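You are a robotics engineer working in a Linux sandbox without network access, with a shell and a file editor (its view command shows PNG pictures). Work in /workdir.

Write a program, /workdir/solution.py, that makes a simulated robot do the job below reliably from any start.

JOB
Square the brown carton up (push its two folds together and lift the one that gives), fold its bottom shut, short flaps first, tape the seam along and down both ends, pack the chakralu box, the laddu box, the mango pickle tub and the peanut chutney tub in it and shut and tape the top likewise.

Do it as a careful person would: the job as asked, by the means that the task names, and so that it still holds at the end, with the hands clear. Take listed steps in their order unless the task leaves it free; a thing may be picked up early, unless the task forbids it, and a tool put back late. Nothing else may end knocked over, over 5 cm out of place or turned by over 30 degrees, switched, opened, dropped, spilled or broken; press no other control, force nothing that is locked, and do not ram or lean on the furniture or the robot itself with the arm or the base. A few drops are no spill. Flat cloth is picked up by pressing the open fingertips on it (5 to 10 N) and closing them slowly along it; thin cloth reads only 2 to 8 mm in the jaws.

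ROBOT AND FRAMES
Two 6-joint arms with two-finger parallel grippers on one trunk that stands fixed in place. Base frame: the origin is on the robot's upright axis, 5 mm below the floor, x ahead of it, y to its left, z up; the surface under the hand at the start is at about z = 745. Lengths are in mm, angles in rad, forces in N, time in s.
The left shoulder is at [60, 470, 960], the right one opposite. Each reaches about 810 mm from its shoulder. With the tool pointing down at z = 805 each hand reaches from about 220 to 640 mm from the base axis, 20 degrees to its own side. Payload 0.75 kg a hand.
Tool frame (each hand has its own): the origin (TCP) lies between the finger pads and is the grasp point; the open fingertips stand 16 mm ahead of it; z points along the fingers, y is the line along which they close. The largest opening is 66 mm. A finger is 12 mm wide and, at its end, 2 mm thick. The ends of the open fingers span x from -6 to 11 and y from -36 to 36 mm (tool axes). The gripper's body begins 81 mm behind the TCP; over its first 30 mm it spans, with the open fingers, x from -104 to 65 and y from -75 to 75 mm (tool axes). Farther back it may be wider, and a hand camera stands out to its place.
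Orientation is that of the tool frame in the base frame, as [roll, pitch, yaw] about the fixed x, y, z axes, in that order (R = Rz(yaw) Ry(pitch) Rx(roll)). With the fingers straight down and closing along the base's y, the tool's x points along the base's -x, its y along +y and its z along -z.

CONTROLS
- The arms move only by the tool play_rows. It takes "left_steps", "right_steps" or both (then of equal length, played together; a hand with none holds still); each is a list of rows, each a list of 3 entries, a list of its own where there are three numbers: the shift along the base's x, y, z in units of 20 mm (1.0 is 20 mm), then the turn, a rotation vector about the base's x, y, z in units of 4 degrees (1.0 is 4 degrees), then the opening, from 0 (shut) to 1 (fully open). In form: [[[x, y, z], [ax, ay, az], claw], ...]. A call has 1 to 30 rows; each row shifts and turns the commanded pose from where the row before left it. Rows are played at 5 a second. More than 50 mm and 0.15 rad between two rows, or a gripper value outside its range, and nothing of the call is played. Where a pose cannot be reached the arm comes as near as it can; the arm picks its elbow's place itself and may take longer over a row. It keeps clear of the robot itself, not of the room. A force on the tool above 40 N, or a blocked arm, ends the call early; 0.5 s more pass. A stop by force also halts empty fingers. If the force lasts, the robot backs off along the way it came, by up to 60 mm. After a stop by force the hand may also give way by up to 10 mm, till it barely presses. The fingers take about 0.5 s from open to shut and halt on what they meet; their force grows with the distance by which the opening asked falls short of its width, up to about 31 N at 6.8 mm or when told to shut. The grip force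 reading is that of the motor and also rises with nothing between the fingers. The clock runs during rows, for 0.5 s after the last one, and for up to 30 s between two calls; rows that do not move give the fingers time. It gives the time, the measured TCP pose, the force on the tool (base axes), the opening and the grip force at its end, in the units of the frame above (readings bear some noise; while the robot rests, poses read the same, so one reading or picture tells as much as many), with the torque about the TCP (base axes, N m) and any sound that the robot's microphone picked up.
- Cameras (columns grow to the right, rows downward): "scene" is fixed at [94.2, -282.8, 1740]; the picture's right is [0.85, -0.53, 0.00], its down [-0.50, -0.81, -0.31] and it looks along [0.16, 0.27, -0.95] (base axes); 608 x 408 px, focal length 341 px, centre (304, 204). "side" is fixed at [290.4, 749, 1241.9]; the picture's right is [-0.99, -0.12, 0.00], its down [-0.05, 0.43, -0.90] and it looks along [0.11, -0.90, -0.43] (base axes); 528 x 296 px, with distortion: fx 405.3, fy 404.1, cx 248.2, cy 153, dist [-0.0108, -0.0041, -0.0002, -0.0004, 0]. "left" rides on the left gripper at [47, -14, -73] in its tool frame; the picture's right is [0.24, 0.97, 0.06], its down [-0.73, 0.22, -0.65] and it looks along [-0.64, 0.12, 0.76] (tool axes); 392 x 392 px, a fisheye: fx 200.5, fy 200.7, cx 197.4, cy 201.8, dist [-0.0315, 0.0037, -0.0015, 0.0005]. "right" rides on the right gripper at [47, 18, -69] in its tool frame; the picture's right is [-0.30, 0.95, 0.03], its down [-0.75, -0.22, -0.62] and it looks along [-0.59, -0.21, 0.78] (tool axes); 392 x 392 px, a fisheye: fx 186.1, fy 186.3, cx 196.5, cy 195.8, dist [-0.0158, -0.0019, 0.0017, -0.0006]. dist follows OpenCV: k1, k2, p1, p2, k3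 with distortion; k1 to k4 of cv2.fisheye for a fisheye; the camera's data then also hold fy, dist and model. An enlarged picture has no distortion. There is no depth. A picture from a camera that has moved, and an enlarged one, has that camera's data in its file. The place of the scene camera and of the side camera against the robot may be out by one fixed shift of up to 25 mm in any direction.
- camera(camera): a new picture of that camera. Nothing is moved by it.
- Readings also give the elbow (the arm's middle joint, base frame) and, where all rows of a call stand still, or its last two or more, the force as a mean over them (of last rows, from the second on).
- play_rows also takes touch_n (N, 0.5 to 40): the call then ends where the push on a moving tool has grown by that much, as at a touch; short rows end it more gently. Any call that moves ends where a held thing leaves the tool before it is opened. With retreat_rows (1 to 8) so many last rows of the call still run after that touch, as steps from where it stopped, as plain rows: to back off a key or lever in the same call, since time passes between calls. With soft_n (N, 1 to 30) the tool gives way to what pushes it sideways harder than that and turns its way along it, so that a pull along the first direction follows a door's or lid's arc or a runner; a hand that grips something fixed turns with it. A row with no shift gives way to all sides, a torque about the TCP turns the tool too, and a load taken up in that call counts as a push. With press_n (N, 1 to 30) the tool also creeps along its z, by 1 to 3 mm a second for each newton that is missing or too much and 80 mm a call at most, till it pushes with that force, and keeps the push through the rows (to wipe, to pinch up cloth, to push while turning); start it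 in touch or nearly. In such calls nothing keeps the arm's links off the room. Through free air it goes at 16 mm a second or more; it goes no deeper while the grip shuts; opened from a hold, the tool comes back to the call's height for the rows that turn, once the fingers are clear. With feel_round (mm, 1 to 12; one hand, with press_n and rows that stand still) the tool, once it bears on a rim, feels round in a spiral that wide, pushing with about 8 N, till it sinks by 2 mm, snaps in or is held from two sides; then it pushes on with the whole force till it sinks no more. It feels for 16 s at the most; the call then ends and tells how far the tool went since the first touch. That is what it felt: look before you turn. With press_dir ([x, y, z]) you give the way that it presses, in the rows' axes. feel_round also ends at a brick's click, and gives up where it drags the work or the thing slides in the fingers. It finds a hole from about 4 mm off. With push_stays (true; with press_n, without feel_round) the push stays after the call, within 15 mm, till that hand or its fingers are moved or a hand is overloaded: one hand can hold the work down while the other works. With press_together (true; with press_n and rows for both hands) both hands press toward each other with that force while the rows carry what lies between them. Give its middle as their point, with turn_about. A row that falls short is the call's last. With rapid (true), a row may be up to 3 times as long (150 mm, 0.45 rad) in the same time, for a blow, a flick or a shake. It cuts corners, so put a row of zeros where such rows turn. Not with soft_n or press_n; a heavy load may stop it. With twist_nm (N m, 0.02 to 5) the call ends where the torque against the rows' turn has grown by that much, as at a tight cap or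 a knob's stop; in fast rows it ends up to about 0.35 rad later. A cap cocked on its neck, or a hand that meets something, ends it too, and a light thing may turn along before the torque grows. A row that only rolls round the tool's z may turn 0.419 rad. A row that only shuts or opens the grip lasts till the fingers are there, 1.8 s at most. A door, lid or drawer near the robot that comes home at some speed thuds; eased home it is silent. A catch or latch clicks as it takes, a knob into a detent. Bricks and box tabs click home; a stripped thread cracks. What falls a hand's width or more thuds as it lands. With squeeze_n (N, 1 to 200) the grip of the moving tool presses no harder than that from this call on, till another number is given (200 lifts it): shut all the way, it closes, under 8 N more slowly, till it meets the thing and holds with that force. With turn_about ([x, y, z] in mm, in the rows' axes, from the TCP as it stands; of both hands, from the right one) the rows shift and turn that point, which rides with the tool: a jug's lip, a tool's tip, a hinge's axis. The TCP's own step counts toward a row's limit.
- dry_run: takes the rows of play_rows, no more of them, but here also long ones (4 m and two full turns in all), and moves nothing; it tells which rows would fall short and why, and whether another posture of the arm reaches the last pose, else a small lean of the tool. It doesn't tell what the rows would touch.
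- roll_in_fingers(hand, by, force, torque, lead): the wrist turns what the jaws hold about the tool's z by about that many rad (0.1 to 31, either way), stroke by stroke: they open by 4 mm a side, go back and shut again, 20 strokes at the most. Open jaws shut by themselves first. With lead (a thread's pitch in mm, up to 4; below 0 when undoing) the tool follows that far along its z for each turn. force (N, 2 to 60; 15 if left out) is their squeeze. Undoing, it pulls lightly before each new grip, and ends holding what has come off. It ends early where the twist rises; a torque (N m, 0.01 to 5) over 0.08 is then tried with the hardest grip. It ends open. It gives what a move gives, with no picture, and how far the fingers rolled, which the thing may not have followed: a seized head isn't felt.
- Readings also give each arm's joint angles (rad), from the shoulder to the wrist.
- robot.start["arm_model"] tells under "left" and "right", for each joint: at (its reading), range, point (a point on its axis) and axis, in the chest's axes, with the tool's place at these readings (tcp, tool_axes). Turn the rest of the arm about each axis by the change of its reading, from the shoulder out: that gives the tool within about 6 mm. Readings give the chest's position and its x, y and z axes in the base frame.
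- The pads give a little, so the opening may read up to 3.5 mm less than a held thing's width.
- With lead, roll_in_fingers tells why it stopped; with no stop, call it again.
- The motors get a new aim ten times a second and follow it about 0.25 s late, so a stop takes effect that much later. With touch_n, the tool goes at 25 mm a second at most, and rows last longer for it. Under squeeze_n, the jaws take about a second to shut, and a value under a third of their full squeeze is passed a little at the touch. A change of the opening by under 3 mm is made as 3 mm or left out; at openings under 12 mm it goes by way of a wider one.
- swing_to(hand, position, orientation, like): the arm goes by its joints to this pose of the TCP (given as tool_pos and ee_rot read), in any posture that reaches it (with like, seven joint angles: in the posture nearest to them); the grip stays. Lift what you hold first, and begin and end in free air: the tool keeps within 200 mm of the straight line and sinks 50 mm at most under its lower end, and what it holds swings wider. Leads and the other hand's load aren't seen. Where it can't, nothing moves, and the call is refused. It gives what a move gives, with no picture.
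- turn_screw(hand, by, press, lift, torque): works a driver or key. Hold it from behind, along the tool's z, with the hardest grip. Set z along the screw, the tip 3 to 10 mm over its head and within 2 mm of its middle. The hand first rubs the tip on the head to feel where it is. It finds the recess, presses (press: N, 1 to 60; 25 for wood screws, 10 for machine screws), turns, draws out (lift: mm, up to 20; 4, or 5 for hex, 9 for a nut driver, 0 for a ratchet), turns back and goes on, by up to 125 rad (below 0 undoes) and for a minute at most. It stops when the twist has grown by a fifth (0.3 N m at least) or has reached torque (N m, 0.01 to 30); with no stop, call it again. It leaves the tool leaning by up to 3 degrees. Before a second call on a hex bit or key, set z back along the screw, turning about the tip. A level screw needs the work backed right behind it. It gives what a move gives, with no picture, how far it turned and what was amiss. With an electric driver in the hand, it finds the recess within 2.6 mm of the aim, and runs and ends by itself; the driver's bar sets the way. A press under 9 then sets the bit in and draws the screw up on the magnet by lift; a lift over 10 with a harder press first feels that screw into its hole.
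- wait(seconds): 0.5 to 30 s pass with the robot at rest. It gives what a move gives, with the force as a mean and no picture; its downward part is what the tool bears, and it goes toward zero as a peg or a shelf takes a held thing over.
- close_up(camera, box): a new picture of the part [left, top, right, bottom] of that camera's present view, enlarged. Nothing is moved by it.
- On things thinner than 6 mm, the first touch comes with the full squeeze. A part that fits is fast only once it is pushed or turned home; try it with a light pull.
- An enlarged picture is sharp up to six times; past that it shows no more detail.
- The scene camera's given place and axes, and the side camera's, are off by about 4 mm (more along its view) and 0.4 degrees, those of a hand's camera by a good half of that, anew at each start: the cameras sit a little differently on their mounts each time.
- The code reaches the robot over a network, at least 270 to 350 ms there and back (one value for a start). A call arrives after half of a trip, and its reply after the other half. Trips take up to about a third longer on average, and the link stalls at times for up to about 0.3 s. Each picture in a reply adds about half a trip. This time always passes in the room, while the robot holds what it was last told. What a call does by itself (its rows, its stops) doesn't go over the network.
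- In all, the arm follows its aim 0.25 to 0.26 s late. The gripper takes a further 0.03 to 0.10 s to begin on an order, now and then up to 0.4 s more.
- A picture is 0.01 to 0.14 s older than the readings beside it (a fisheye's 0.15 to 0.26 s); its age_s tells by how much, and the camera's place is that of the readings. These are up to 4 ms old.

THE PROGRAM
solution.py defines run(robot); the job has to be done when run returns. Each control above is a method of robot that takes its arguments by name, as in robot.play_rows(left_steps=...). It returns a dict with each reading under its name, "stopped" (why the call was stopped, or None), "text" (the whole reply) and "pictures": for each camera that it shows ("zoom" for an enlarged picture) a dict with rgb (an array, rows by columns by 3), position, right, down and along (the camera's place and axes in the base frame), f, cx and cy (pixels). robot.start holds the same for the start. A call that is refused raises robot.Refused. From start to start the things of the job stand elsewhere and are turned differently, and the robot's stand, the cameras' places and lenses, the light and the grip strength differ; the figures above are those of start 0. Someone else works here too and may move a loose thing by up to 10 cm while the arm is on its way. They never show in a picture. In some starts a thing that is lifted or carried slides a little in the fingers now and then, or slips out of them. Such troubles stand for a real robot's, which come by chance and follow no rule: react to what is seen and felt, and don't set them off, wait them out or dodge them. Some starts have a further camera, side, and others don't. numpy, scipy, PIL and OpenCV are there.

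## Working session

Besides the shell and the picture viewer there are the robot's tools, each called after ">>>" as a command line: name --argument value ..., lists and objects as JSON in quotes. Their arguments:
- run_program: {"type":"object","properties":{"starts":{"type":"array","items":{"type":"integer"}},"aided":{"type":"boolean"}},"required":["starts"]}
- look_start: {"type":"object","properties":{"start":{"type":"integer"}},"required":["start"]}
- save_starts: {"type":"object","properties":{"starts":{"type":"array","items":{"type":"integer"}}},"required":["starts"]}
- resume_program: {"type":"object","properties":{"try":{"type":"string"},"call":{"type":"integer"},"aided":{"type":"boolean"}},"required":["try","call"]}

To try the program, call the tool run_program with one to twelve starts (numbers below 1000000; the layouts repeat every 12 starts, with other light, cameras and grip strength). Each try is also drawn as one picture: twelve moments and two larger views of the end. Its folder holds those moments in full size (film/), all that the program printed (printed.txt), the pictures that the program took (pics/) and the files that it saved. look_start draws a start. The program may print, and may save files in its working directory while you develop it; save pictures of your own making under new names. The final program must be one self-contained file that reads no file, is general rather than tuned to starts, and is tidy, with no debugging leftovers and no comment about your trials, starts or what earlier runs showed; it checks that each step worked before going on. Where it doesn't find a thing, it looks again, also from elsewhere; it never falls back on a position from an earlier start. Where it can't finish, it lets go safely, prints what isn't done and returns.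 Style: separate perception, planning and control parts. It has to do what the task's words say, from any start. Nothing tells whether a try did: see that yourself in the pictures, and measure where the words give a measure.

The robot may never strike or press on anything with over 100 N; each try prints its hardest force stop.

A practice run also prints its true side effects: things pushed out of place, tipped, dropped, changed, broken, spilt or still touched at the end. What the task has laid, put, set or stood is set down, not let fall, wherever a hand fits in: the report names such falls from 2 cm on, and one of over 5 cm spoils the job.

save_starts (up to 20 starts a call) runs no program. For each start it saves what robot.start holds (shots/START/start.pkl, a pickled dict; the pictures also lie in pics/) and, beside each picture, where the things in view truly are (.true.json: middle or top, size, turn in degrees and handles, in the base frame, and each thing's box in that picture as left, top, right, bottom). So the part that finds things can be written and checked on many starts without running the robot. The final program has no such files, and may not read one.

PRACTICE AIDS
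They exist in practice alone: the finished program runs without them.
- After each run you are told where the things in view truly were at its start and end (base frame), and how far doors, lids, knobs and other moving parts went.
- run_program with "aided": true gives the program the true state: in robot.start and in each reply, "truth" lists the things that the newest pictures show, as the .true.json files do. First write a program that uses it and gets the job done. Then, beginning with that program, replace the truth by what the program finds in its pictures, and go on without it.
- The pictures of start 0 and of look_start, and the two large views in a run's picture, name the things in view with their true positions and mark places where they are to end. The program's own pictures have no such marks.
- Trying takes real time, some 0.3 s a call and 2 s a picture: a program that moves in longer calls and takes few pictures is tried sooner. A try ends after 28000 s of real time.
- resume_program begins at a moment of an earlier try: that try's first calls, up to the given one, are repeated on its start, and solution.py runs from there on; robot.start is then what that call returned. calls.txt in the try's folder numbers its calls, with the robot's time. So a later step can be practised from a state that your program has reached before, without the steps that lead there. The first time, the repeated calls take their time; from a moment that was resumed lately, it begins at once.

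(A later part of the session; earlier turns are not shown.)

```bash
cd /workdir && cat s/h_job.py
```

```text
# =========================================================================== job

def station(x, y, yaw):
    return BASE.moved((x, y, 0), yaw)


def best_of(plan, cases):
    """The ways that plan gives for the first of the cases that is good enough, or else for the best one."""
    best, best_merit, failure = None, -np.inf, Failed('there is no free place')
    for case in cases:
        try:
            ways = plan(*case)
        except Failed as error:
            failure = error
            continue
        merit = min(way.merit for way in ways)
        if merit > best_merit:
            best, best_merit = ways, merit
        if merit > 10:
            break
    if best is None:
        raise failure
    return best


class Worker:
    """What the steps of the job have in common: looking for things, getting at them, and moving them."""
    MIDDLE = station(421, -110, -57.5)

    def __init__(self, robot):
        self.rig = Rig(robot)
        self.room, (self.left, self.right) = self.rig.room, self.rig.hands
        self.eyes, self.things = Eyes(robot, self.room), self.room.things
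        self.load, self.gun_home = None, None

    @property
    def carton(self):
        return self.things['carton']

    def nearest_hand(self, point):
        return min(self.rig.hands, key=lambda hand: math.dist(point, hand.arm.shoulder))

    def views_from(self, hand, postures):
        """The joint readings and the hand camera's view in each of the postures."""
        views = []
        for posture in postures:
            self.rig.travel(hand, posture, 1.0)
            self.rig.wait()
            views.append((hand.joints, self.eyes.from_hand(hand)))
        self.rig.park(hand)
        return views

    def seek(self, name, *guesses):
        """Finds a thing: where it is guessed to be, else anywhere in the scene camera's view, else with the hands' cameras."""
        if self.eyes.find(name, *guesses):
            return
        self.rig.park(*(hand for hand in self.rig.hands if not hand.held))
        if self.eyes.scan(name, guesses, self.eyes.tiles()) and self.eyes.find(name, self.things[name]):
            return
        if 'carton' in self.things and self.carton.encloses(guesses[0]) and self.things.get(name) is guesses[0]:
            return  # it was let go in the carton, whose walls hide it
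        for middle in [guesses[0].origin] + self.eyes.TILES:
            hand = next((self.rig.hands[hand is self.left] for hand in self.rig.hands if hand.held), self.nearest_hand(middle))
            views = self.views_from(hand, self.room.viewpoints(hand, middle, 2, distances=(330, 400)))
            if self.eyes.scan(name, guesses, [(middle, view) for _, view in views]):
                return
        raise Failed(f'the {name} is nowhere to be seen')

    def has_moved(self, name, before):
        """Finds a thing again. If someone has moved the gun from its place, it belongs where they left it."""
        self.seek(name, before)
        moved = not self.things[name].near(before, 8, 4)
        if moved and isinstance(before, Gun) and before.near(self.gun_home, 20, 10):
            self.gun_home = self.things[name]
        return moved

    def look_round(self):
        """Finds again whatever seems to have moved, and tells whether anything has."""
        return any([self.has_moved(name, self.things[name]) for name in self.eyes.moved_things()])

    def approach(self, plan):
        """Takes the hands to the beginning of the ways that plan gives. What is in the way is set aside first."""
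        for _ in range(6):
            ways = plan()
            blockers = sorted(name for way in ways for name in way.blockers)
            if blockers:
                self.set_aside(blockers[0], ways)
                continue
            for way in ways:
                self.rig.travel(way.hand, way.path[0], way.poses('ready')[0].grip)
            if not self.look_round() and all(np.allclose(way.hand.aim, way.path[0]) for way in ways):
                return ways
        raise Failed('the way could not be cleared')

    def hover(self, name, plan):
        """Takes a hand to just above a thing, by a way that is told in the thing's frame, and sees that it is still there."""
        def in_place():
            self.rig.wait()
            return self.eyes.locate(name, [(self.eyes.from_hand(way.hand), way.frame)], 20, 9, sure=0.35) and self.things[name].near(way.frame, 10, 6)

        for _ in range(3):
            way, = self.approach(plan)
            if in_place():
                way.frame = self.things[name]
                self.rig.arrive([way], 'over', 50, within=1.5)
                if in_place():
                    return way
                self.rig.perform([way], 'ready', 60)
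            self.rig.park()
            self.has_moved(name, way.frame)
        raise Failed(f'the {name} was not seen under the hand')

    def grasp(self, name, plan):
        """Shuts a hand on a thing and lifts it."""
        way = self.hover(name, plan)
        hand, thing = way.hand, way.frame
        self.rig.perform([way], 'reach', 40)
        if hand.tool.origin[2] > hand.goal.origin[2] + 8:
            raise Failed(f'the fingers did not get down beside the {name}')
        del self.things[name]
        self.load, hand.held, hand.weight = (name, way), way.poses('reach')[0].inner(thing), 0.0
        self.rig.jaws(hand, 0.0, squeeze_n=thing.SQUEEZE)
        self.rig.wait()
        if hand.has_lost_hold:
            raise Failed(f'the jaws missed the {name}')
        hand.weight = 0.6 * thing.WEIGHT * way.lifts
        self.rig.perform([way], 'lift', 55, 20)
        hand.weight /= 0.6
        return way

    def release(self):
        """Opens the jaws that hold the load, and takes it to rest where it is."""
        name, way = self.load
        hand = way.hand
        thing = hand.tool.outer(hand.held)
        self.things[name] = thing.but(axes=rot(UP, thing.yaw)).rested(self.room.table + 2 * CARD * self.carton.encloses(thing))
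        self.load, hand.held = None, None
        self.rig.jaws(hand, way.poses('ready')[0].grip)
        self.rig.jaws(hand, hand.grip, squeeze_n=200)

    def put_back(self):
        """Sets the load down where it was taken from."""
        name, way = self.load
        hand, poses = way.hand, way.poses('lift')
        strides = [hand.goal.strides(pose, 25, 10) for pose in poses]
        if min(strides) > 1:
            self.rig.travel(hand, hand.arm.posture(poses[-1], way.path[-1]))
        else:
            poses = poses[:1 + strides.index(1)]
        hand.weight *= 0.6
        self.rig.trace({hand: poses[::-1]}, 55, 20)
        self.release()
        self.rig.perform([way], 'ready', 60)
        self.rig.park()
        self.seek(name, self.things[name])

    def withdraw(self):
        """After a failure: frees the hands, puts back what they hold, and parks them."""
        for hand in self.rig.hands:
            thing = hand.held and hand.tool.outer(hand.held)
            if thing and (hand.has_lost_hold or thing.axes[2, 2] > 0.9 and thing.solid().lowest() < self.room.table + 12):
                self.release()
        for hand in self.rig.hands:
            self.rig.back_off(hand)
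        self.rig.park(*(hand for hand in self.rig.hands if not hand.held))
        if self.load:
            self.put_back()

    def shift(self, name, goals):
        """Moves a loose thing to the first of the goals that suits. Goods are lifted a little; the gun is drawn over the table."""
        def plan(goal):
            thing = self.things[name]
            lift, hand = 55 * isinstance(thing, Good), self.nearest_hand(thing.origin)
            return [self.room.choose(hand, thing, shifting, [thing.inner(goal)], [lift], grasps_of(thing, (0, 26, -20)), touching=[name], takes=thing)]

        way = self.grasp(name, lambda: best_of(plan, [(goal,) for goal in goals]))
        self.rig.perform([way], 'carry', 60)
        self.release()
        self.rig.perform([way], 'leave', 60)
        self.rig.park()
        self.seek(name, self.things[name], way.frame)

    def take(self, name, plan):
        """Grasps a thing by the way that plan gives for it. If it lies awkwardly for that, it is shifted first."""
        def handy(thing):
            try:
                return plan(thing)[0].ease > 0.1
            except Failed:
                return False

        if not handy(self.things[name]):
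            self.shift(name, list(itertools.islice(filter(handy, self.free_places(name, (0, 15, -15, 30, -30))), 6)))
        self.grasp(name, lambda: plan(self.things[name]))

    def free_places(self, name, turns=(0,)):
        """Places to which a loose thing may go, nearest first. It comes no nearer to the table's edge than is known to be safe."""
        thing, solids = self.things[name], self.room.solids(name, 'table').values()
        places = (thing.moved(rot(UP, azimuth) @ X * distance, turn) for distance in range(0, 220, 30) for turn in turns
                  for azimuth in range(0, 360, 30 if distance else 360))
        return (place for place in places if place.origin[0] > min(thing.origin[0] - 1, 360)
                and min(solid.distance(place.rim()).min() for solid in solids) > (35 if isinstance(thing, Good) else 15))

    def set_aside(self, name, ways):
        if self.load:
            raise Failed(f'the {name} is in the way')
        swept = np.vstack([way.swept for way in ways])
        self.rig.park()
        places = (place for place in self.free_places(name) if (place.solid().distance(swept[:, :3]) - swept[:, 3]).min() > 20
                  and np.linalg.norm((place.rim() - self.MIDDLE.origin)[:, :2], axis=1).min() > 240)
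        self.shift(name, list(itertools.islice(places, 12)))

    def carry(self, goals):
        """Takes the carton between both hands to the first of the goals that suits.
        A goal is a station, a roll about the carton's length, a lift, and the hands that may lean on the wall and need not grip it."""
        def plan(goal, roll, lift, leaning=()):
            stages = moving_carton(self.carton, goal, roll, lift)
            sweeps = np.insert(np.vstack([stage.rim() for stage in stages[2:]]), 3, 2.0, axis=1)
            pairs, ways = (0, 180, -20, 160, 20, 200, -40, 140, 40, 220)[:10 if roll else 2], []
            for hand in (self.right, self.left):
                leans = (0.8, 1.2) if hand in leaning else (0.24,)
                ways.append(self.room.choose(hand, BASE, clasping, [stages], [-hand.side], pairs, leans, (0.2, 0.0), sweeps=sweeps))
            ways[0].stages = stages
            return ways

        ways = self.approach(lambda: best_of(plan, goals))
        first, *_, last = ways[0].stages
        self.rig.perform(ways, 'press', 30)
        self.rig.perform(ways, 'carry', 40, 18)
        self.things['carton'] = last
        self.rig.perform(ways, 'leave', 30)
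        self.seek('carton', last, first.but(origin=last.origin, axes=rot(UP, last.yaw - first.yaw) @ first.axes).rested(self.room.table), first)
        self.rig.park()

    def bring(self, goal):
        """Has the carton stand at a station, with the end that is to be worked on uppermost."""
        for _ in range(6):
            if self.carton.roll:
                rolls = (-90, 90) if abs(self.carton.roll) == 180 else (-self.carton.roll,)
                self.carry([(station(*place), roll, lift) for lift in (14, 48) for place in ROLLING for roll in rolls])
            elif goal is None or self.carton.near(goal, 8, 2.5):
                return
            else:
                self.carry([(goal, 0, 0, leaning) for leaning in (([self.right], self.rig.hands) if self.carton.flaps.any() else ([],))])
        raise Failed('the carton could not be brought to its place')


ROLLING = [(415, -30, -70), (415, -30, -80), (415, -30, -90), (440, -30, -80), (390, -30, -80)]


class Job(Worker):
    """The steps of the job. Each of them checks its result, and is tried anew if it fails."""
    TRIES = 5

    def __init__(self, robot):
        super().__init__(robot)
        self.tried, self.packed = 0, []
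        self.todo = [('find the carton and calibrate the arms', self.calibrate), ('find the other things', self.survey),
                     ('square the carton up', self.square), *self.shutting('bottom'), ('turn the carton over', self.turn_over),
                     *((f'pack the {name}', self.pack, name) for name in GOODS), *self.shutting('top'), ('put the tape gun back', self.tidy)]

    def shutting(self, end):
        return [(f"fold the {end}'s short flaps", self.fold_short_flaps), (f"fold the {end}'s far flap", self.fold_far_flap),
                (f"fold the {end}'s near flap", self.fold_near_flap), (f'tape the {end}', self.tape)]

    def do(self):
        while self.todo and self.attempt(*self.todo[0]):
            self.todo.pop(0)
        if self.todo:
            self.attempt('let go', self.withdraw)
        print('Not done: ' + '; '.join(step[0] for step in self.todo) + '.' if self.todo else 'The carton is packed and taped.')

    def attempt(self, title, step, *arguments):
        for self.tried in range(self.TRIES):
            try:
                if self.tried:
                    self.recover()
                step(*arguments)
                return True
            except Failed as failure:
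                print(f'Trying to {title}: {failure}.')
        return False

    def recover(self):
        self.withdraw()
        if self.gun_home:
            self.look_round()

    def calibrate(self):
        """Finds the flat carton, and from both hands' views of it how the arms, the cameras and the table truly stand."""
        for hand in self.rig.hands:
            self.rig.swing(hand, hand.aim)
        self.rig.park()
        self.eyes.locate('leaflet', [(self.eyes.overhead(vec(720, 0, 850)[None], 420), Leaflet((690, 0, TABLE), rot(UP, -90)))], 280, 180)
        flat = Carton((410, -40, 0), rot(UP, -90) @ rot(X, 90), Carton.FLAT)
        self.seek('carton', *(flat.rested(TABLE + rise) for rise in (0, -13, 13, -26, 26)))
        shots = {hand.calibration: self.views_from(hand, self.room.viewpoints(hand, self.carton.origin, 14)) for hand in self.rig.hands}
        (carton, offsets, calibrations), counts = calibrate(self.carton, self.eyes.around([self.carton], 40), shots)
        if counts[:, 0].sum() < 0.85 * counts[:, 1].sum():
            raise Failed('the views of the carton do not agree')
        self.things['carton'], self.eyes.offsets, self.room.table = carton, offsets, carton.solid().lowest()
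        self.left.calibration, self.right.calibration = calibrations

    def survey(self):
        if 'leaflet' in self.things:
            self.eyes.find('leaflet', self.things['leaflet'].rested(self.room.table))
        tiles = self.eyes.tiles()
        for name, thing in {'tape gun': Gun(BASE.origin, BASE.axes), **GOODS}.items():
            guess = self.MIDDLE.outer(thing).rested(self.room.table)
            self.seek(name, self.things[name] if self.eyes.scan(name, [guess], tiles) else guess)
        self.gun_home = self.things['tape gun']

    def square(self):
        def plan(v, drift):
            wall = station(*self.carton.point(-WIDTH / 2 * vec(cos(self.carton.skew), sin(self.carton.skew), 0))[:2], self.carton.yaw).moved(UP * self.room.table)
            rise = (0, 1.5, -1.5)[self.tried % 3]
            return [self.room.choose(hand, wall, squaring, [-hand.side], [self.carton.skew], [v], [drift], [rise], (-1, 1), touching=('carton', 'table'))
                    for hand in self.rig.hands]

        def tip(way):
            return way.frame.local(way.hand.tool.point(Pose.TIP))

        def span():
            return math.dist(*map(tip, ways))

        def standing(skew, u):
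            return ways[0].frame.outer(self.carton.but(origin=X * (u + WIDTH / 2 * cos(skew)), axes=rot(X, 90), skew=skew)).rested(self.room.table)

        rig = self.rig
        if self.carton.skew > 78:
            return
        ways = self.approach(lambda: best_of(plan, itertools.product((-15, 15, -40, 40), (60, 30, 0))))
        rig.perform(ways, 'lower', 30)
        rig.feel({way.hand: -1.5 * UP for way in ways})
        for way in ways:
            way.frame = way.frame.moved(UP * tip(way)[2])
        rig.perform(ways, 'hover', 40)
        rig.arrive(ways, 'level', 20, within=0.6)
        rig.feel({way.hand: 1.5 * way.hand.side * way.frame.axes[:, 0] for way in ways})
        for way in ways:
            way.frame = way.frame.moved(way.frame.axes[:, 0] * (tip(way) - way.phases['squeeze'][0].point(Pose.TIP))[0])
        rig.perform(ways, 'squeeze', 20)
        if self.carton.skew < 25 and span() < LENGTH + WIDTH - 35:
            raise Failed('a fingertip slid off its fold')
        rig.perform(ways, 'lift', 40)
        if self.carton.skew < 25 and span() > LENGTH + WIDTH - 6:
            rig.trace({way.hand: way.poses('ready', 'hover', 'level', 'squeeze', 'lift')[::-1] for way in ways}, 40)
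            raise Failed('the folds did not part')
        rig.perform(ways, 'raise', 40)
        rig.perform(ways, 'hold', 40)
        u = tip(ways[0])[0] + END
        self.things['carton'] = standing(88, u)
        rig.perform(ways, 'give way', 100)
        rig.park(self.left)
        rig.perform(ways, 'bend', 40)
        rig.wait(2)
        rig.perform(ways, 'leave', 30)
        rig.park()
        self.seek('carton', *(standing(skew, u) for skew in (88, 78, 98, 66, 50, 30, 15, Carton.FLAT)))
        if self.carton.skew < 78:
            raise Failed('the carton has sprung back')

    def check_flaps(self, flaps, expected, least):
        self.things['carton'], before = self.carton.folded(flaps, expected), self.carton
        self.rig.park()
        self.seek('carton', self.carton, before)
        angles = self.eyes.flap_angles(*flaps)
        if min(angles) < least:
            self.things['carton'] = self.carton.folded(flaps, angles)
            raise Failed('a flap has sprung back')
        self.things['carton'] = self.carton.folded(flaps, expected)

    def fold_short_flaps(self):
        """Folds both short flaps right in, and holds them there till they have lost their spring."""
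        self.bring(self.MIDDLE)
        ways = self.approach(lambda: [self.room.choose(hand, self.carton, folding_a_short_flap, [-hand.side], (1, -1), (0, 0.15, -0.15, 0.3, -0.3))
                                      for hand in self.rig.hands])
        self.rig.perform(ways, 'fold', 30)
        self.rig.wait(25)
        self.rig.perform(ways, 'leave', 30)
        self.check_flaps([LEFT, RIGHT], 80, least=68)

    def fold_far_flap(self):
        rig = self.rig
        self.bring(self.MIDDLE)
        push, wedge = self.approach(lambda: [self.room.choose(self.left, self.carton, folding_the_far_flap, (1, -1), (0, -0.15, -0.3)),
                                             self.room.choose(self.right, self.carton, wedging_the_short_flaps)])
        rig.perform([wedge], 'lower', 50)
        rig.perform([wedge], 'wedge', 15)
        rig.jaws(self.right, 1.0)
        rig.perform([push], 'fold', 12)
        rig.jaws(self.right, 0.4)
        rig.perform([wedge], 'leave', 100)
        rig.wait(15)
        rig.perform([push], 'leave', 40)
        self.check_flaps([FAR], 52, least=40)

    def fold_near_flap(self):
        rig = self.rig
        self.bring(self.MIDDLE)
        push, brace = ways = self.approach(lambda: [self.room.choose(self.right, self.carton, folding_the_near_flap, (1, -1)),
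                                                    self.room.choose(self.left, self.carton, bracing_the_far_wall, (1, -1), (-0.45, -0.35))])
        rig.perform(ways, 'touch', 30)
        (stand,), outward, lean = brace.poses('touch'), self.carton.axes[:, 1], 0.0
        for pose in push.poses('fold'):
            lean = np.clip(lean + (self.left.tool.origin - stand.origin) @ outward, -3, 25)  # the soft arm must not yield
            rig.trace({self.right: [pose], self.left: [stand.moved(-lean * outward)]}, 8)
        rig.wait(15)
        rig.perform(ways, 'leave', 30)
        self.check_flaps([NEAR], 52, least=38)

    def lay_tape(self):
        """Makes one pass with the gun, while the other hand holds the flaps down."""
        rig = self.rig
        roller, holder = self.approach(lambda: [self.room.choose(self.right, self.carton, taping, [self.right.held]),
                                                self.room.choose(self.left, self.carton, holding_the_flaps_down, (1, -1))])
        rig.perform([holder], 'hold', 30)
        shut = self.carton.folded([NEAR, RIGHT, FAR, LEFT], 90)
        if not self.eyes.locate('carton', [(self.eyes.around([shut], 40), shut)], 25, 8):
            raise Failed('the flaps did not go down')
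        self.right.held = self.eyes.held_gun(self.right)
        roller = self.room.choose(self.right, self.carton, taping, [self.right.held])
        rig.perform([roller], 'right end', 20, 12)
        rig.heard = ''
        rig.perform([roller], 'first half', 20, 12)
        if rig.heard.count('rip') < 2:
            raise Failed('no tape was heard to come off the roll')
        rig.perform([holder], 'give way', 35)
        rig.perform([roller], 'second half', 20, 12)
        rig.perform([roller], 'left end', 20, 12)
        rig.perform([roller], 'cut', 40, 15)
        rig.perform([holder], 'leave', 80)

    def is_taped(self):
        if not self.eyes.taped(self.eyes.around([self.carton]), [(u, 0, LONG_HINGE + CARD / 2) for u in range(-102, 103, 6)]):
            return False
        for hand in self.rig.hands:
            end = -hand.side
            postures = self.room.viewpoints(hand, self.carton.point((end * END, 0, 30)), 1, self.carton.yaw + 90 + 90 * end + vec(0, -25, 25), (25, 40), (150, 190))
            for _, view in self.views_from(hand, postures):
                if not self.eyes.taped(view, [(end * END, 0, z) for z in range(8, 45, 6)]):
                    return False
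        return True

    def tape(self):
        self.bring(self.MIDDLE)
        self.take('tape gun', lambda gun: [self.room.choose(self.right, gun, lifting_the_gun, (1, -1), (0, 30, -30), (0, -60, 60, -120), (0, -60, 60),
                                                            touching=['tape gun'], takes=gun)])
        self.lay_tape()
        self.rig.park(self.left)
        self.put_back()
        self.seek('carton', self.carton)
        if not self.is_taped():
            raise Failed('the tape does not run all the way')

    def turn_over(self):
        if self.carton.flaps[0].any():
            self.things['carton'] = self.carton.flipped()
        self.bring(None)

    def put_in(self, name):
        good = self.things[name]
        hand = self.nearest_hand(good.origin)

        def put():
            return best_of(lambda column, row: [self.room.choose(hand, self.carton, putting_in, [good], [hand.side], [column], [row])],
                           free_slots(good, self.packed))

        self.bring(station(407, 80 * hand.side, 4 * hand.side - 90) if good.is_tub else station(403, 37 * hand.side, 10 * hand.side - 90))
        put()
        self.take(name, lambda thing: [self.room.choose(hand, thing, picking_up, grasps_of(thing), touching=[name])])
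        way, = self.approach(put)
        self.rig.perform([way], 'lower', 40)
        self.release()
        self.rig.trace({hand: [pose.but(grip=1.0) for pose in way.poses('lower')[::-1]]}, 60)
        self.rig.park()
        self.seek('carton', self.carton)
        self.seek(name, self.things[name])

    def pack(self, name):
        if not self.carton.encloses(self.things[name]):
            self.put_in(name)
        if not self.carton.encloses(self.things[name]):
            raise Failed(f'the {name} lies outside the carton')
        self.packed.append(self.carton.inner(self.things.pop(name)))

    def tidy(self):
        self.look_round()
        if not self.things['tape gun'].near(self.gun_home, 20, 10):
            self.shift('tape gun', [self.gun_home])
        if not self.things['tape gun'].near(self.gun_home, 30, 18):
            raise Failed('the tape gun is not where it was')


def run(robot):
    Job(robot).do()
```

```bash
cd /workdir && cat s/f_strokes.py s/g_control.py
```

```text
# A stroke is a function that gives named phases of poses. The hand travels freely to the first pose, and straight from there on.

def fingertips(place, pointing, closing, grip=0.0):
    """The pose that has the middle of the fingertips at this place."""
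    axes = tool_axes(pointing, closing)
    return Pose(place - axes @ Pose.TIP, axes, grip)


def squaring(end, skew, v, drift, rise, sign):
    """Told from the middle of the wall that lies on the table. At end 1 the fingertips push into the fold that gives and lift it,
    at end -1 they hold against the other fold. The carton is bent well past square, as it springs back."""
    def tip(u, z, force=(0, 0, 0), lean=30):
        pose = fingertips((u, v, z), (-end * sin(lean), 0, -cos(lean)), (sign, 0, 0))
        return pose.but(push=(Pose.TIP, force @ pose.axes))

    def fold(t, down=0):
        late, force = np.interp(t, [30, 80], [0, 1]), end * X * np.interp(t, [8, 20, 50, 80], [14, 9, 3.5, 0])
        if end < 0:
            return tip(drift * late - 111.5, 1.5, force, 30 + 7 * late)
        return tip(drift * late + 111.5 + WIDTH * cos(t), WIDTH * sin(t) + 2 - down, force)

    u, z = (-111.5, 2.5) if end < 0 else (111.5 + WIDTH * cos(skew), WIDTH * sin(skew) + 2.7 + rise)
    out = -128 if end < 0 else 274
    phases = {'ready': [tip(out, 70)], 'lower': [tip(out, 8)], 'hover': [tip(out, z + 14), tip(u + 14 * end, z)], 'level': [tip(u + 6 * end, z)],
              'squeeze': [tip(u, z, force * end * X) for force in (2, 4, 6)] + [fold(skew + 2)] * 4,
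              'lift': [fold(max(t, skew)) for t in range(10, 36, 5)], 'raise': [fold(max(t, skew)) for t in range(40, 86, 5)]}
    if end < 0:
        return {**phases, 'give way': [tip(drift - 135, 30, lean=37), tip(drift - 160, 100, lean=37)]}
    return {**phases, 'hold': [fold(85, 18)], 'bend': [fold(t, np.interp(t, [95, 115, 138], [18, 6, 4])) for t in range(90, 139, 4)],
            'leave': [fold(t, -6) for t in range(135, 99, -5)] + [fold(100, -30)]}


def moving_carton(carton, goal, roll, lift):
    """The stages of the carton's way to the goal, on which it is lifted so far and rolled so far about its length."""
    table, lying, stages = carton.solid().lowest(), rot(UP, -carton.yaw) @ carton.axes, [carton]
    for t in np.linspace(0, 1, 3 + abs(roll) // 10):
        axes = rot(UP, carton.yaw + wrap(goal.yaw - carton.yaw) * t * t) @ rot(X, roll * t) @ lying
        stages.append(carton.but(origin=carton.origin + (goal.origin - carton.origin) * min(1.0, 2 * t), axes=axes).rested(table + lift))
    return stages + [stages[-1].rested(table)]


def clasping(stages, end, pair, lean, away):
    """Open fingertips press on a short wall and go with the carton through the stages. They grip only when nearly head-on."""
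    spot = np.clip(stages[0].axes[2] + stages[-1].axes[2], -1, 1)[1:] * (34, 27 - 18 * abs(sin(pair)))

    def pose(carton, gap):
        length, closing = carton.axes[:, 0], carton.axes @ vec(0, cos(pair), sin(pair))
        across = np.cross(closing, length)
        axes = tool_axes(across * np.clip((away * np.cross(UP, length) - lean * UP) @ across, -lean, lean) - end * length, closing)
        corner = vec(np.clip(-30 * end * axes[:, 0] @ length, -6, 6), 0, 16)
        return Pose(carton.point((end * (END + gap), *spot)) - axes @ corner, axes, 1.0)

    return {'ready': [pose(stages[0], 22)], 'press': [pose(stages[0], -10)], 'carry': [pose(stage, -10) for stage in stages[1:]],
            'leave': [pose(stages[-1], 20)]}


def beside_flap(which, angle, radius, off):
    """The distance from the carton's middle, and the height, of a point so far up a flap and so far off its outer side."""
    reach, height = (END, SHORT_HINGE) if which in (LEFT, RIGHT) else (SIDE, LONG_HINGE)
    return reach - CARD / 2 - radius * sin(angle) + off * cos(angle), height + radius * cos(angle) + off * sin(angle)


def folding_a_short_flap(end, sign, sway):
    def pose(angle, off):
        u, z = beside_flap(RIGHT, angle, np.interp(angle, [0, 135], [38, 33]), 3.8 + off)
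        lean = np.interp(angle, [0, 135], [42, 20])
        return fingertips((end * u, 0, z), (-end * sin(lean), sway, -cos(lean)), (sign, 0, 0))

    return {'ready': [pose(0, 16)], 'fold': [pose(angle, -4 * (angle > 100)) for angle in np.linspace(0, 135, 13)],
            'leave': [pose(angle, 0) for angle in (120, 105, 90, 60)] + [pose(60, 25)]}


def wedging_the_short_flaps():
    """The open fingers go down between the short flaps' edges; that holds these down, and the carton by them."""
    def pose(z, grip):
        return fingertips((0, -29, z), (0, 0.1, -1), X, grip)

    return {'ready': [pose(110, 0.9)], 'lower': [pose(60, 0.9)], 'wedge': [pose(21, 0.9)], 'leave': [pose(150, 0.4)]}


def folding_the_far_flap(sign, sway):
    def pose(angle, off=0):
        v, z = beside_flap(FAR, angle, 62, 4.8 + off)
        return fingertips((-80, v, z), (0.8, np.interp(angle, [0, 60], [-0.25, 0]) + sway, -0.6), (0, sign, 0))

    return {'ready': [pose(0, 15)], 'fold': [pose(angle) for angle in range(0, 91, 10)] + [pose(90, -15)],
            'leave': [pose(angle) for angle in (90, 75, 60, 45)] + [pose(45, 20)]}


def folding_the_near_flap(sign):
    def pose(angle, off=0):
        v, z = beside_flap(NEAR, angle, np.interp(angle, [10, 45], [35, 62]), 6.8 + off)
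        return fingertips((-50, -v, z), (0, 0.6, -0.8), (sign, 0, 0), 1.0)

    return {'ready': [pose(0, 15)], 'touch': [pose(0)], 'fold': [pose(angle) for angle in range(10, 91, 10)] + [pose(90, -15)],
            'leave': [pose(angle) for angle in (90, 75, 60, 45)] + [pose(45, 25)]}


def bracing_the_far_wall(sign, sway):
    def pose(gap):
        return fingertips((-50, SIDE + 1 + gap, 43), (0.72, sway, -0.55), (0, sign, 0))

    return {'ready': [pose(20)], 'touch': [pose(0)], 'leave': [pose(20)]}


def holding_the_flaps_down(sign):
    """First a finger presses on each long flap. Once these are taped at the other end, the hand presses beside the seam."""
    def both(z, grip):
        return fingertips((-75, 0, z), (0.85, -0.3, -0.43), (0.33 * sign, 0.94 * sign, 0), grip)

    def beside(z):
        return fingertips((-45, 52, z), (0.48, -0.62, -0.62), (0.79 * sign, 0.61 * sign, 0))

    return {'ready': [both(120, 0.8)], 'hold': [both(80, 0.8), both(60, 0.6), both(10, 0.5)],
            'give way': [both(85, 0.5), beside(78), beside(12)], 'leave': [beside(85)]}


GUN_GRASP = Pose((-56, -17, -8), tool_axes((-0.14, 0, -1), -Y), 0.7)
GUN_TOWS = [Pose((x, -17, 0), tool_axes((lean, 0, -1), closing), 0.7) for closing in (-Y, Y) for x, lean in ((-75, 0), (-110, 0.2), (-135, 0.5))]


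def taping(gun):
    """The roller of the gun, which is told in the tool's frame, goes up the right wall, along the seam and down the left wall."""
    def pose(u, z, pitch, force_u=0.0, force_z=0.0):
        axes = rot(Y, pitch) @ rot(X, 90) @ gun.axes.T
        roller, force = gun.point(Gun.ROLLER), vec(force_u, 0, force_z) @ axes
        flex = rot(UP, -3.5e-3 * np.cross(roller, force)[2])
        return Pose(vec(u, 0, z) - axes @ roller, axes @ flex, 0.0).but(push=(roller, force))

    wall, top = END + Gun.ROLLER_RADIUS, LONG_HINGE + CARD / 2 + Gun.ROLLER_RADIUS
    return {
        'ready': [pose(wall + 30, 5, 143)],
        'right end': [pose(wall, 5, 143), pose(wall, 5, 143, 5)]
        + [pose(wall, z, pitch, 5, -1.7) for z, pitch in ((9, 145), (22, 154), (34, 162), (45, 165))],
        'first half': [pose(wall, 49, 165), pose(wall + 6, 68, 150), pose(118, top + 18, 115), pose(106, top + 14, 84)]
        + [pose(u, top, 82, 0.7, 5) for u in (102, 85, 65, 45)],
        'second half': [pose(u, top, 80, 0.7, 5) for u in (20, -10, -40, -70, -95)] + [pose(-115, top, 80, 0.7, 4)],
        'left end': [pose(-wall - 10, 56, 78, 0, 1), pose(-wall - 8, 48, 55), pose(-wall - 2, 40, 30)]
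        + [pose(-wall, z, 28, -7, 2) for z in (42, 34, 26, 18)],
        'cut': [pose(-wall - 5, 12, 30), pose(-wall - 20, 30, 45), pose(-wall - 20, 140, 70)]}


def lifting_the_gun(sign, turn, ahead, across):
    """Told in the gun's frame. The gun is rolled upright on the table before it is lifted, so that it does not pivot in the fingers."""
    lift = []
    for roll in range(0, 91, 10):
        axes = rot(UP, turn * roll / 90) @ rot(Y, 20 * sin(roll)) @ rot(X, sign * roll)
        gun = Gun(GUN_GRASP.origin + vec(ahead, across, 0) * roll / 90 - axes @ GUN_GRASP.origin, axes)
        lift.append(gun.rested(3 * max(0, roll - 70) - 29).outer(GUN_GRASP).but(grip=0.0))
    return {'ready': [GUN_GRASP.moved(UP * 80)], 'over': [GUN_GRASP.moved(UP * 50)], 'reach': [GUN_GRASP], 'lift': lift}


def grasp_of(good, turn, lean=26):
    """Told in the good's frame. The tool leans, so that in the carton its camera passes over a long flap."""
    return BASE.moved(0, turn).outer(Pose((0, -4 if good.is_tub else 4, good.size[2] / 2 + 3), rot(X, lean) @ tool_axes(-UP, -X), 1.0))


def grasps_of(thing, leans=(26,)):
    if isinstance(thing, Gun):
        return GUN_TOWS
    return [grasp_of(thing, turn, lean) for lean in leans for turn in (range(0, 360, 30) if thing.is_tub else (90, -90))]


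def picking_up(grasp):
    return {'ready': [grasp.moved(UP * 65)], 'over': [grasp.moved(UP * 24)], 'reach': [grasp], 'lift': [grasp.moved(UP * z).but(grip=0.0) for z in (0, 50)]}


def shifting(goal, lift, grasp):
    """Told in the frame of the thing that is shifted to the goal."""
    there = goal.outer(grasp)
    shut = [pose.but(grip=0.0) for pose in (grasp, grasp.moved(UP * lift), there.moved(UP * lift), there)]
    return {'ready': [grasp.moved(UP * 70)], 'over': [grasp.moved(UP * 36)], 'reach': [grasp], 'lift': shut[:2], 'carry': shut[2:],
            'leave': [there.moved(UP * 60)]}


def slot_for(good, column, row):
    return vec(66 * column, row * min(36, WIDTH / 2 - good.size[0] / 2 - 4), good.size[2] / 2 - SHORT_HINGE)


def free_slots(good, packed):
    """The places in the carton, as (column, row), where none of the packed goods lies. Boxes belong at the ends, tubs between them."""
    slots = [(column, row) for row in (1, -1) for column in (1, -1, 0)
             if all(other.solid().distance(slot_for(good, column, row)) > 0.3 * good.size[0] for other in packed)]
    return [slot for slot in slots if good.is_tub == (slot[0] == 0)] or slots


def putting_in(good, side, column, row):
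    """To get to an end column, the fingers reach in under the short flap."""
    poses = []
    for share, u, v, z in ((0, 51, 20, 190), (0, 46, 20, 150), (0.3, 32, 3, 95), (0.8, 12, 0, 45), (1, 1, 0, 15), (1, 0, 0, 0)):
        axes = rot(Y, -18 * share * column if column else side * (10 * share - 14)) @ rot(UP, -90 * row)
        rest = CARD * (abs(column) - 0.5) - SHORT_HINGE + np.abs(axes[2]) @ good.size / 2
        middle = *(slot_for(good, column, row)[:2] - (column * u, row * v)), rest + z
        poses.append(Frame(middle, axes).outer(grasp_of(good, 90)).but(grip=0.0))
    return {'ready': poses[:1], 'lower': poses}
# ======================================================================= control

class Hand:
    """One arm with its gripper: what is read of it, what it aims at, and the pose that the robot was last told."""
    FRICTION = np.radians([0.17, 0.48, 0.42, 0.16, 0.29, 0.18])
    FRICTION_PER_NM = np.radians([0.0, 0.093, 0.0, 0.1, 0.0, 0.0])
    SAG_PER_NM = np.radians([0.0, 0.175, 0.125, 0.52, 0.25, 0.9])
    GIVE_PER_NM = np.radians([0.45, 0.55, 0.42, 1.7, 0.9, 3.0])

    def __init__(self, name, side, start):
        self.name, self.side, self.nominal = name, side, Arm(side)
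        self.read(start)
        camera = View(start['pictures'][name])
        self.calibration = Calibration(side, self.reading.inner(Frame(camera.origin, camera.axes)))
        self.aim, self.grip, self.held, self.weight = self.joints, min(1.0, self.width / OPENING), None, 0.0
        self.told, self.slack, self.bias = self.reading, np.zeros(6), np.zeros(6)

    def read(self, reply):
        self.reading = Frame(reply[self.name + '_tool_pos'], Rotation.from_euler('xyz', reply[self.name + '_ee_rot']).as_matrix())
        self.width, coarse = reply[self.name + '_gripper_width'], np.delete(reply[self.name + '_joint angles'], 2)
        fine = self.nominal.posture(self.reading, coarse)
        self.joints = fine if fine is not None and np.abs(fine - coarse).max() < 0.01 else coarse

    @property
    def arm(self):
        return self.calibration.arm

    @property
    def tool(self):
        return self.arm.tool(self.joints)

    @property
    def goal(self):
        tool = self.arm.tool(self.aim)
        return Pose(tool.origin, tool.axes, self.grip)

    @property
    def has_lost_hold(self):
        return not -10 < self.width - self.held.thickness < 7

    def balls(self, postures=None):
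        postures = self.joints if postures is None else postures
        return self.arm.balls(postures, self.width, self.held.balls()) if self.held else self.arm.balls(postures, self.grip * OPENING)

    def solve(self, pose, near):
        q = self.arm.posture(pose, near)
        return None if q is None or self.arm.margin(q) < 0.03 else q

    def braced(self, pose, near):
        """The pose to aim at, so that the soft arm stands at the given one while its push acts."""
        q = pose.push and self.solve(pose, near)
        if q is None:
            return pose
        tool = self.arm.tool(q - self.GIVE_PER_NM * self.arm.torques(q, pose.point(pose.push[0]), pose.axes @ pose.push[1]))
        return Pose(tool.origin, tool.axes, pose.grip)

    def command(self, q):
        """Aims at a posture. What the robot is to be told makes up for the joints' sag and friction."""
        self.slack = np.clip(self.slack + (q - self.aim) / math.radians(0.12), -1, 1)
        self.aim, own = q, self.arm.own_torques(q)
        load = self.arm.torques(q, self.goal.point(self.held.point(self.held.MASS)), -UP * self.weight) if self.held else 0.0
        friction = self.FRICTION + self.FRICTION_PER_NM * np.abs(own + load)
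        self.told = self.nominal.tool(q + friction * self.slack - self.SAG_PER_NM * own - self.GIVE_PER_NM * load - self.bias)


class Rig:
    """Moves the two arms."""
    PARKED = np.radians([-30, -50, 140, 0, 80, 0])
    ROWS, BENT = 30, 0.05

    def __init__(self, robot):
        self.robot, self.heard = robot, ''
        self.hands = [Hand('left', 1, robot.start), Hand('right', -1, robot.start)]
        self.room = Room(self.hands)

    def call(self, control, moving, **arguments):
        """Makes one call and takes its readings. Fails if the moving hands were stopped."""
        try:
            reply = getattr(self.robot, control)(**arguments)
        except self.robot.Refused as refusal:
            reply = dict(self.robot.wait(seconds=0.5), stopped=str(refusal))
        self.heard += reply.get('heard') or ''
        for hand in self.hands:
            hand.read(reply)
        if reply['stopped'] or 'out of reach' in reply['text'] or any(np.abs(hand.joints - hand.aim).max() > 0.6 for hand in moving):
            for hand in moving:
                hand.told, hand.aim = hand.reading, hand.joints
            raise Failed(reply['stopped'] or 'an arm did not get where it was sent')

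    def wait(self, seconds=0.5):
        self.call('wait', [], seconds=seconds)

    def play(self, paths, **options):
        """Plays a list of (posture, grip) for each hand, five a second."""
        count, rows = max(map(len, paths.values())), {hand: [] for hand in paths}
        size = math.ceil(count / math.ceil(count / (self.ROWS - 4)))
        for k in range(count):
            before = {hand: hand.told for hand in paths}
            for hand, path in paths.items():
                q, hand.grip = path[min(k, len(path) - 1)]
                hand.command(q)
            parts = max(before[hand].strides(hand.told, 48, 8.3) for hand in paths)
            for hand in paths:
                shift, turn = hand.told.origin - before[hand].origin, np.degrees(rotvec(hand.told.axes @ before[hand].axes.T))
                rows[hand] += [[(shift / 20 / parts).tolist(), (turn / 4 / parts).tolist(), float(hand.grip)]] * parts
            if len(rows[hand]) >= size or k == count - 1:
                self.call('play_rows', paths, **{hand.name + '_steps': rows[hand] for hand in paths}, **options)
                rows = {hand: [] for hand in paths}

    def trace(self, poses, speed, turn=30):
        """Takes each hand straight through its list of poses, all in step, at up to so many mm and degrees a second."""
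        paths, last = {hand: [(hand.aim, hand.grip)] for hand in poses}, {hand: hand.goal for hand in poses}
        for k in range(max(map(len, poses.values()))):
            ends = {hand: hand.braced(own[min(k, len(own) - 1)], paths[hand][-1][0]) for hand, own in poses.items()}
            strides = max(last[hand].strides(end, speed / 5, turn / 5) for hand, end in ends.items())
            for hand, path in paths.items():
                for pose in last[hand].towards(ends[hand], strides):
                    path.append((hand.solve(pose, path[-1][0]), pose.grip))
                    if path[-1][0] is None:
                        raise Failed(f'a pose is out of reach of the {hand.name} hand')
            last = ends
        self.play({hand: path[1:] for hand, path in paths.items()})

    def perform(self, ways, phase, speed, turn=30):
        self.trace({way.hand: way.poses(phase) for way in ways if phase in way.phases}, speed, turn)

    def arrive(self, ways, phase, speed, within):
        """Performs a phase in free air, and again with a corrected aim till the tools end within so many mm of their poses."""
        starts = {way: way.hand.goal for way in ways}
        self.perform(ways, phase, speed)
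        for _ in range(2):
            ways = [way for way in ways if math.dist(way.hand.tool.origin, way.hand.goal.origin) > within]
            for way in ways:
                way.hand.bias = way.hand.bias + np.clip(way.hand.joints - way.hand.aim, -0.03, 0.03)
            if ways:
                self.trace({way.hand: [starts[way]] * 2 + way.poses(phase) for way in ways}, speed)

    def feel(self, steps):
        """Moves each hand on by its step, again and again, till something holds it back."""
        def lag(hand):
            return (hand.goal.origin - hand.tool.origin) @ unit(steps[hand])

        free = {hand: lag(hand) for hand in steps}
        for _ in range(15):
            self.trace({hand: [hand.goal.moved(steps[hand])] for hand in free}, 20)
            free = {hand: free[hand] for hand in free if lag(hand) < free[hand] + 4.5}
            if not free:
                break

    def jaws(self, hand, grip, **options):
        self.play({hand: [(hand.aim, grip)] * 3}, **options)

    def swing(self, hand, q):
        """Goes by the joints, as is needed to pass a straight wrist. It also sets the robot's own commanded pose anew."""
        hand.command(q)
        position, orientation = hand.told.origin.tolist(), Rotation.from_matrix(hand.told.axes).as_euler('xyz').tolist()
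        self.call('swing_to', [hand], hand=hand.name, position=position, orientation=orientation, like=np.insert(q, 2, 0).tolist())

    def travel(self, hand, goal, grip=None):
        """Takes one arm to a posture by a free way. Its jaws are set while it is parked."""
        if grip not in (None, hand.grip):
            self.park(hand)
            hand.grip = grip
        if np.abs(hand.aim - goal).max() < 1e-6:
            return
        hand.bias, corners, path = np.zeros(6), [hand.aim] + self.room.route(hand, goal), []
        for a, b in zip(corners, corners[1:]):
            strides = math.ceil(np.degrees(np.abs(b - a) * vec(1.8, 1.8, 1.4, 1, 1, 1)).max() / (4 if hand.held else 6))
            shares = np.cumsum([0.3, 0.65] + [1] * strides + [0.65, 0.3] if hand.held else [1] * strides + [0.5])
            path += [a + (b - a) * share for share in shares / shares[-1]]
        rows = []
        for q in path:
            if q[4] * (rows[-1][0] if rows else hand.aim)[4] < 0:
                before, after = (np.r_[q[:4], math.copysign(self.BENT, side * q[4]), q[5]] for side in (-1, 1))
                self.play({hand: rows + [(before, hand.grip)]})
                self.swing(hand, after)
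                rows = []
            rows.append((np.r_[q[:4], math.copysign(max(abs(q[4]), self.BENT), q[4]), q[5]], hand.grip))
        self.play({hand: rows})

    def park(self, *hands):
        """Takes the arms out of the scene camera's view."""
        for hand in hands or sorted(self.hands, key=lambda hand: -hand.tool.origin[2]):
            self.travel(hand, self.PARKED)

    def back_off(self, hand):
        self.play({hand: [(q, hand.grip) for q in self.room.escape(hand)]})
        self.swing(hand, hand.aim)
```

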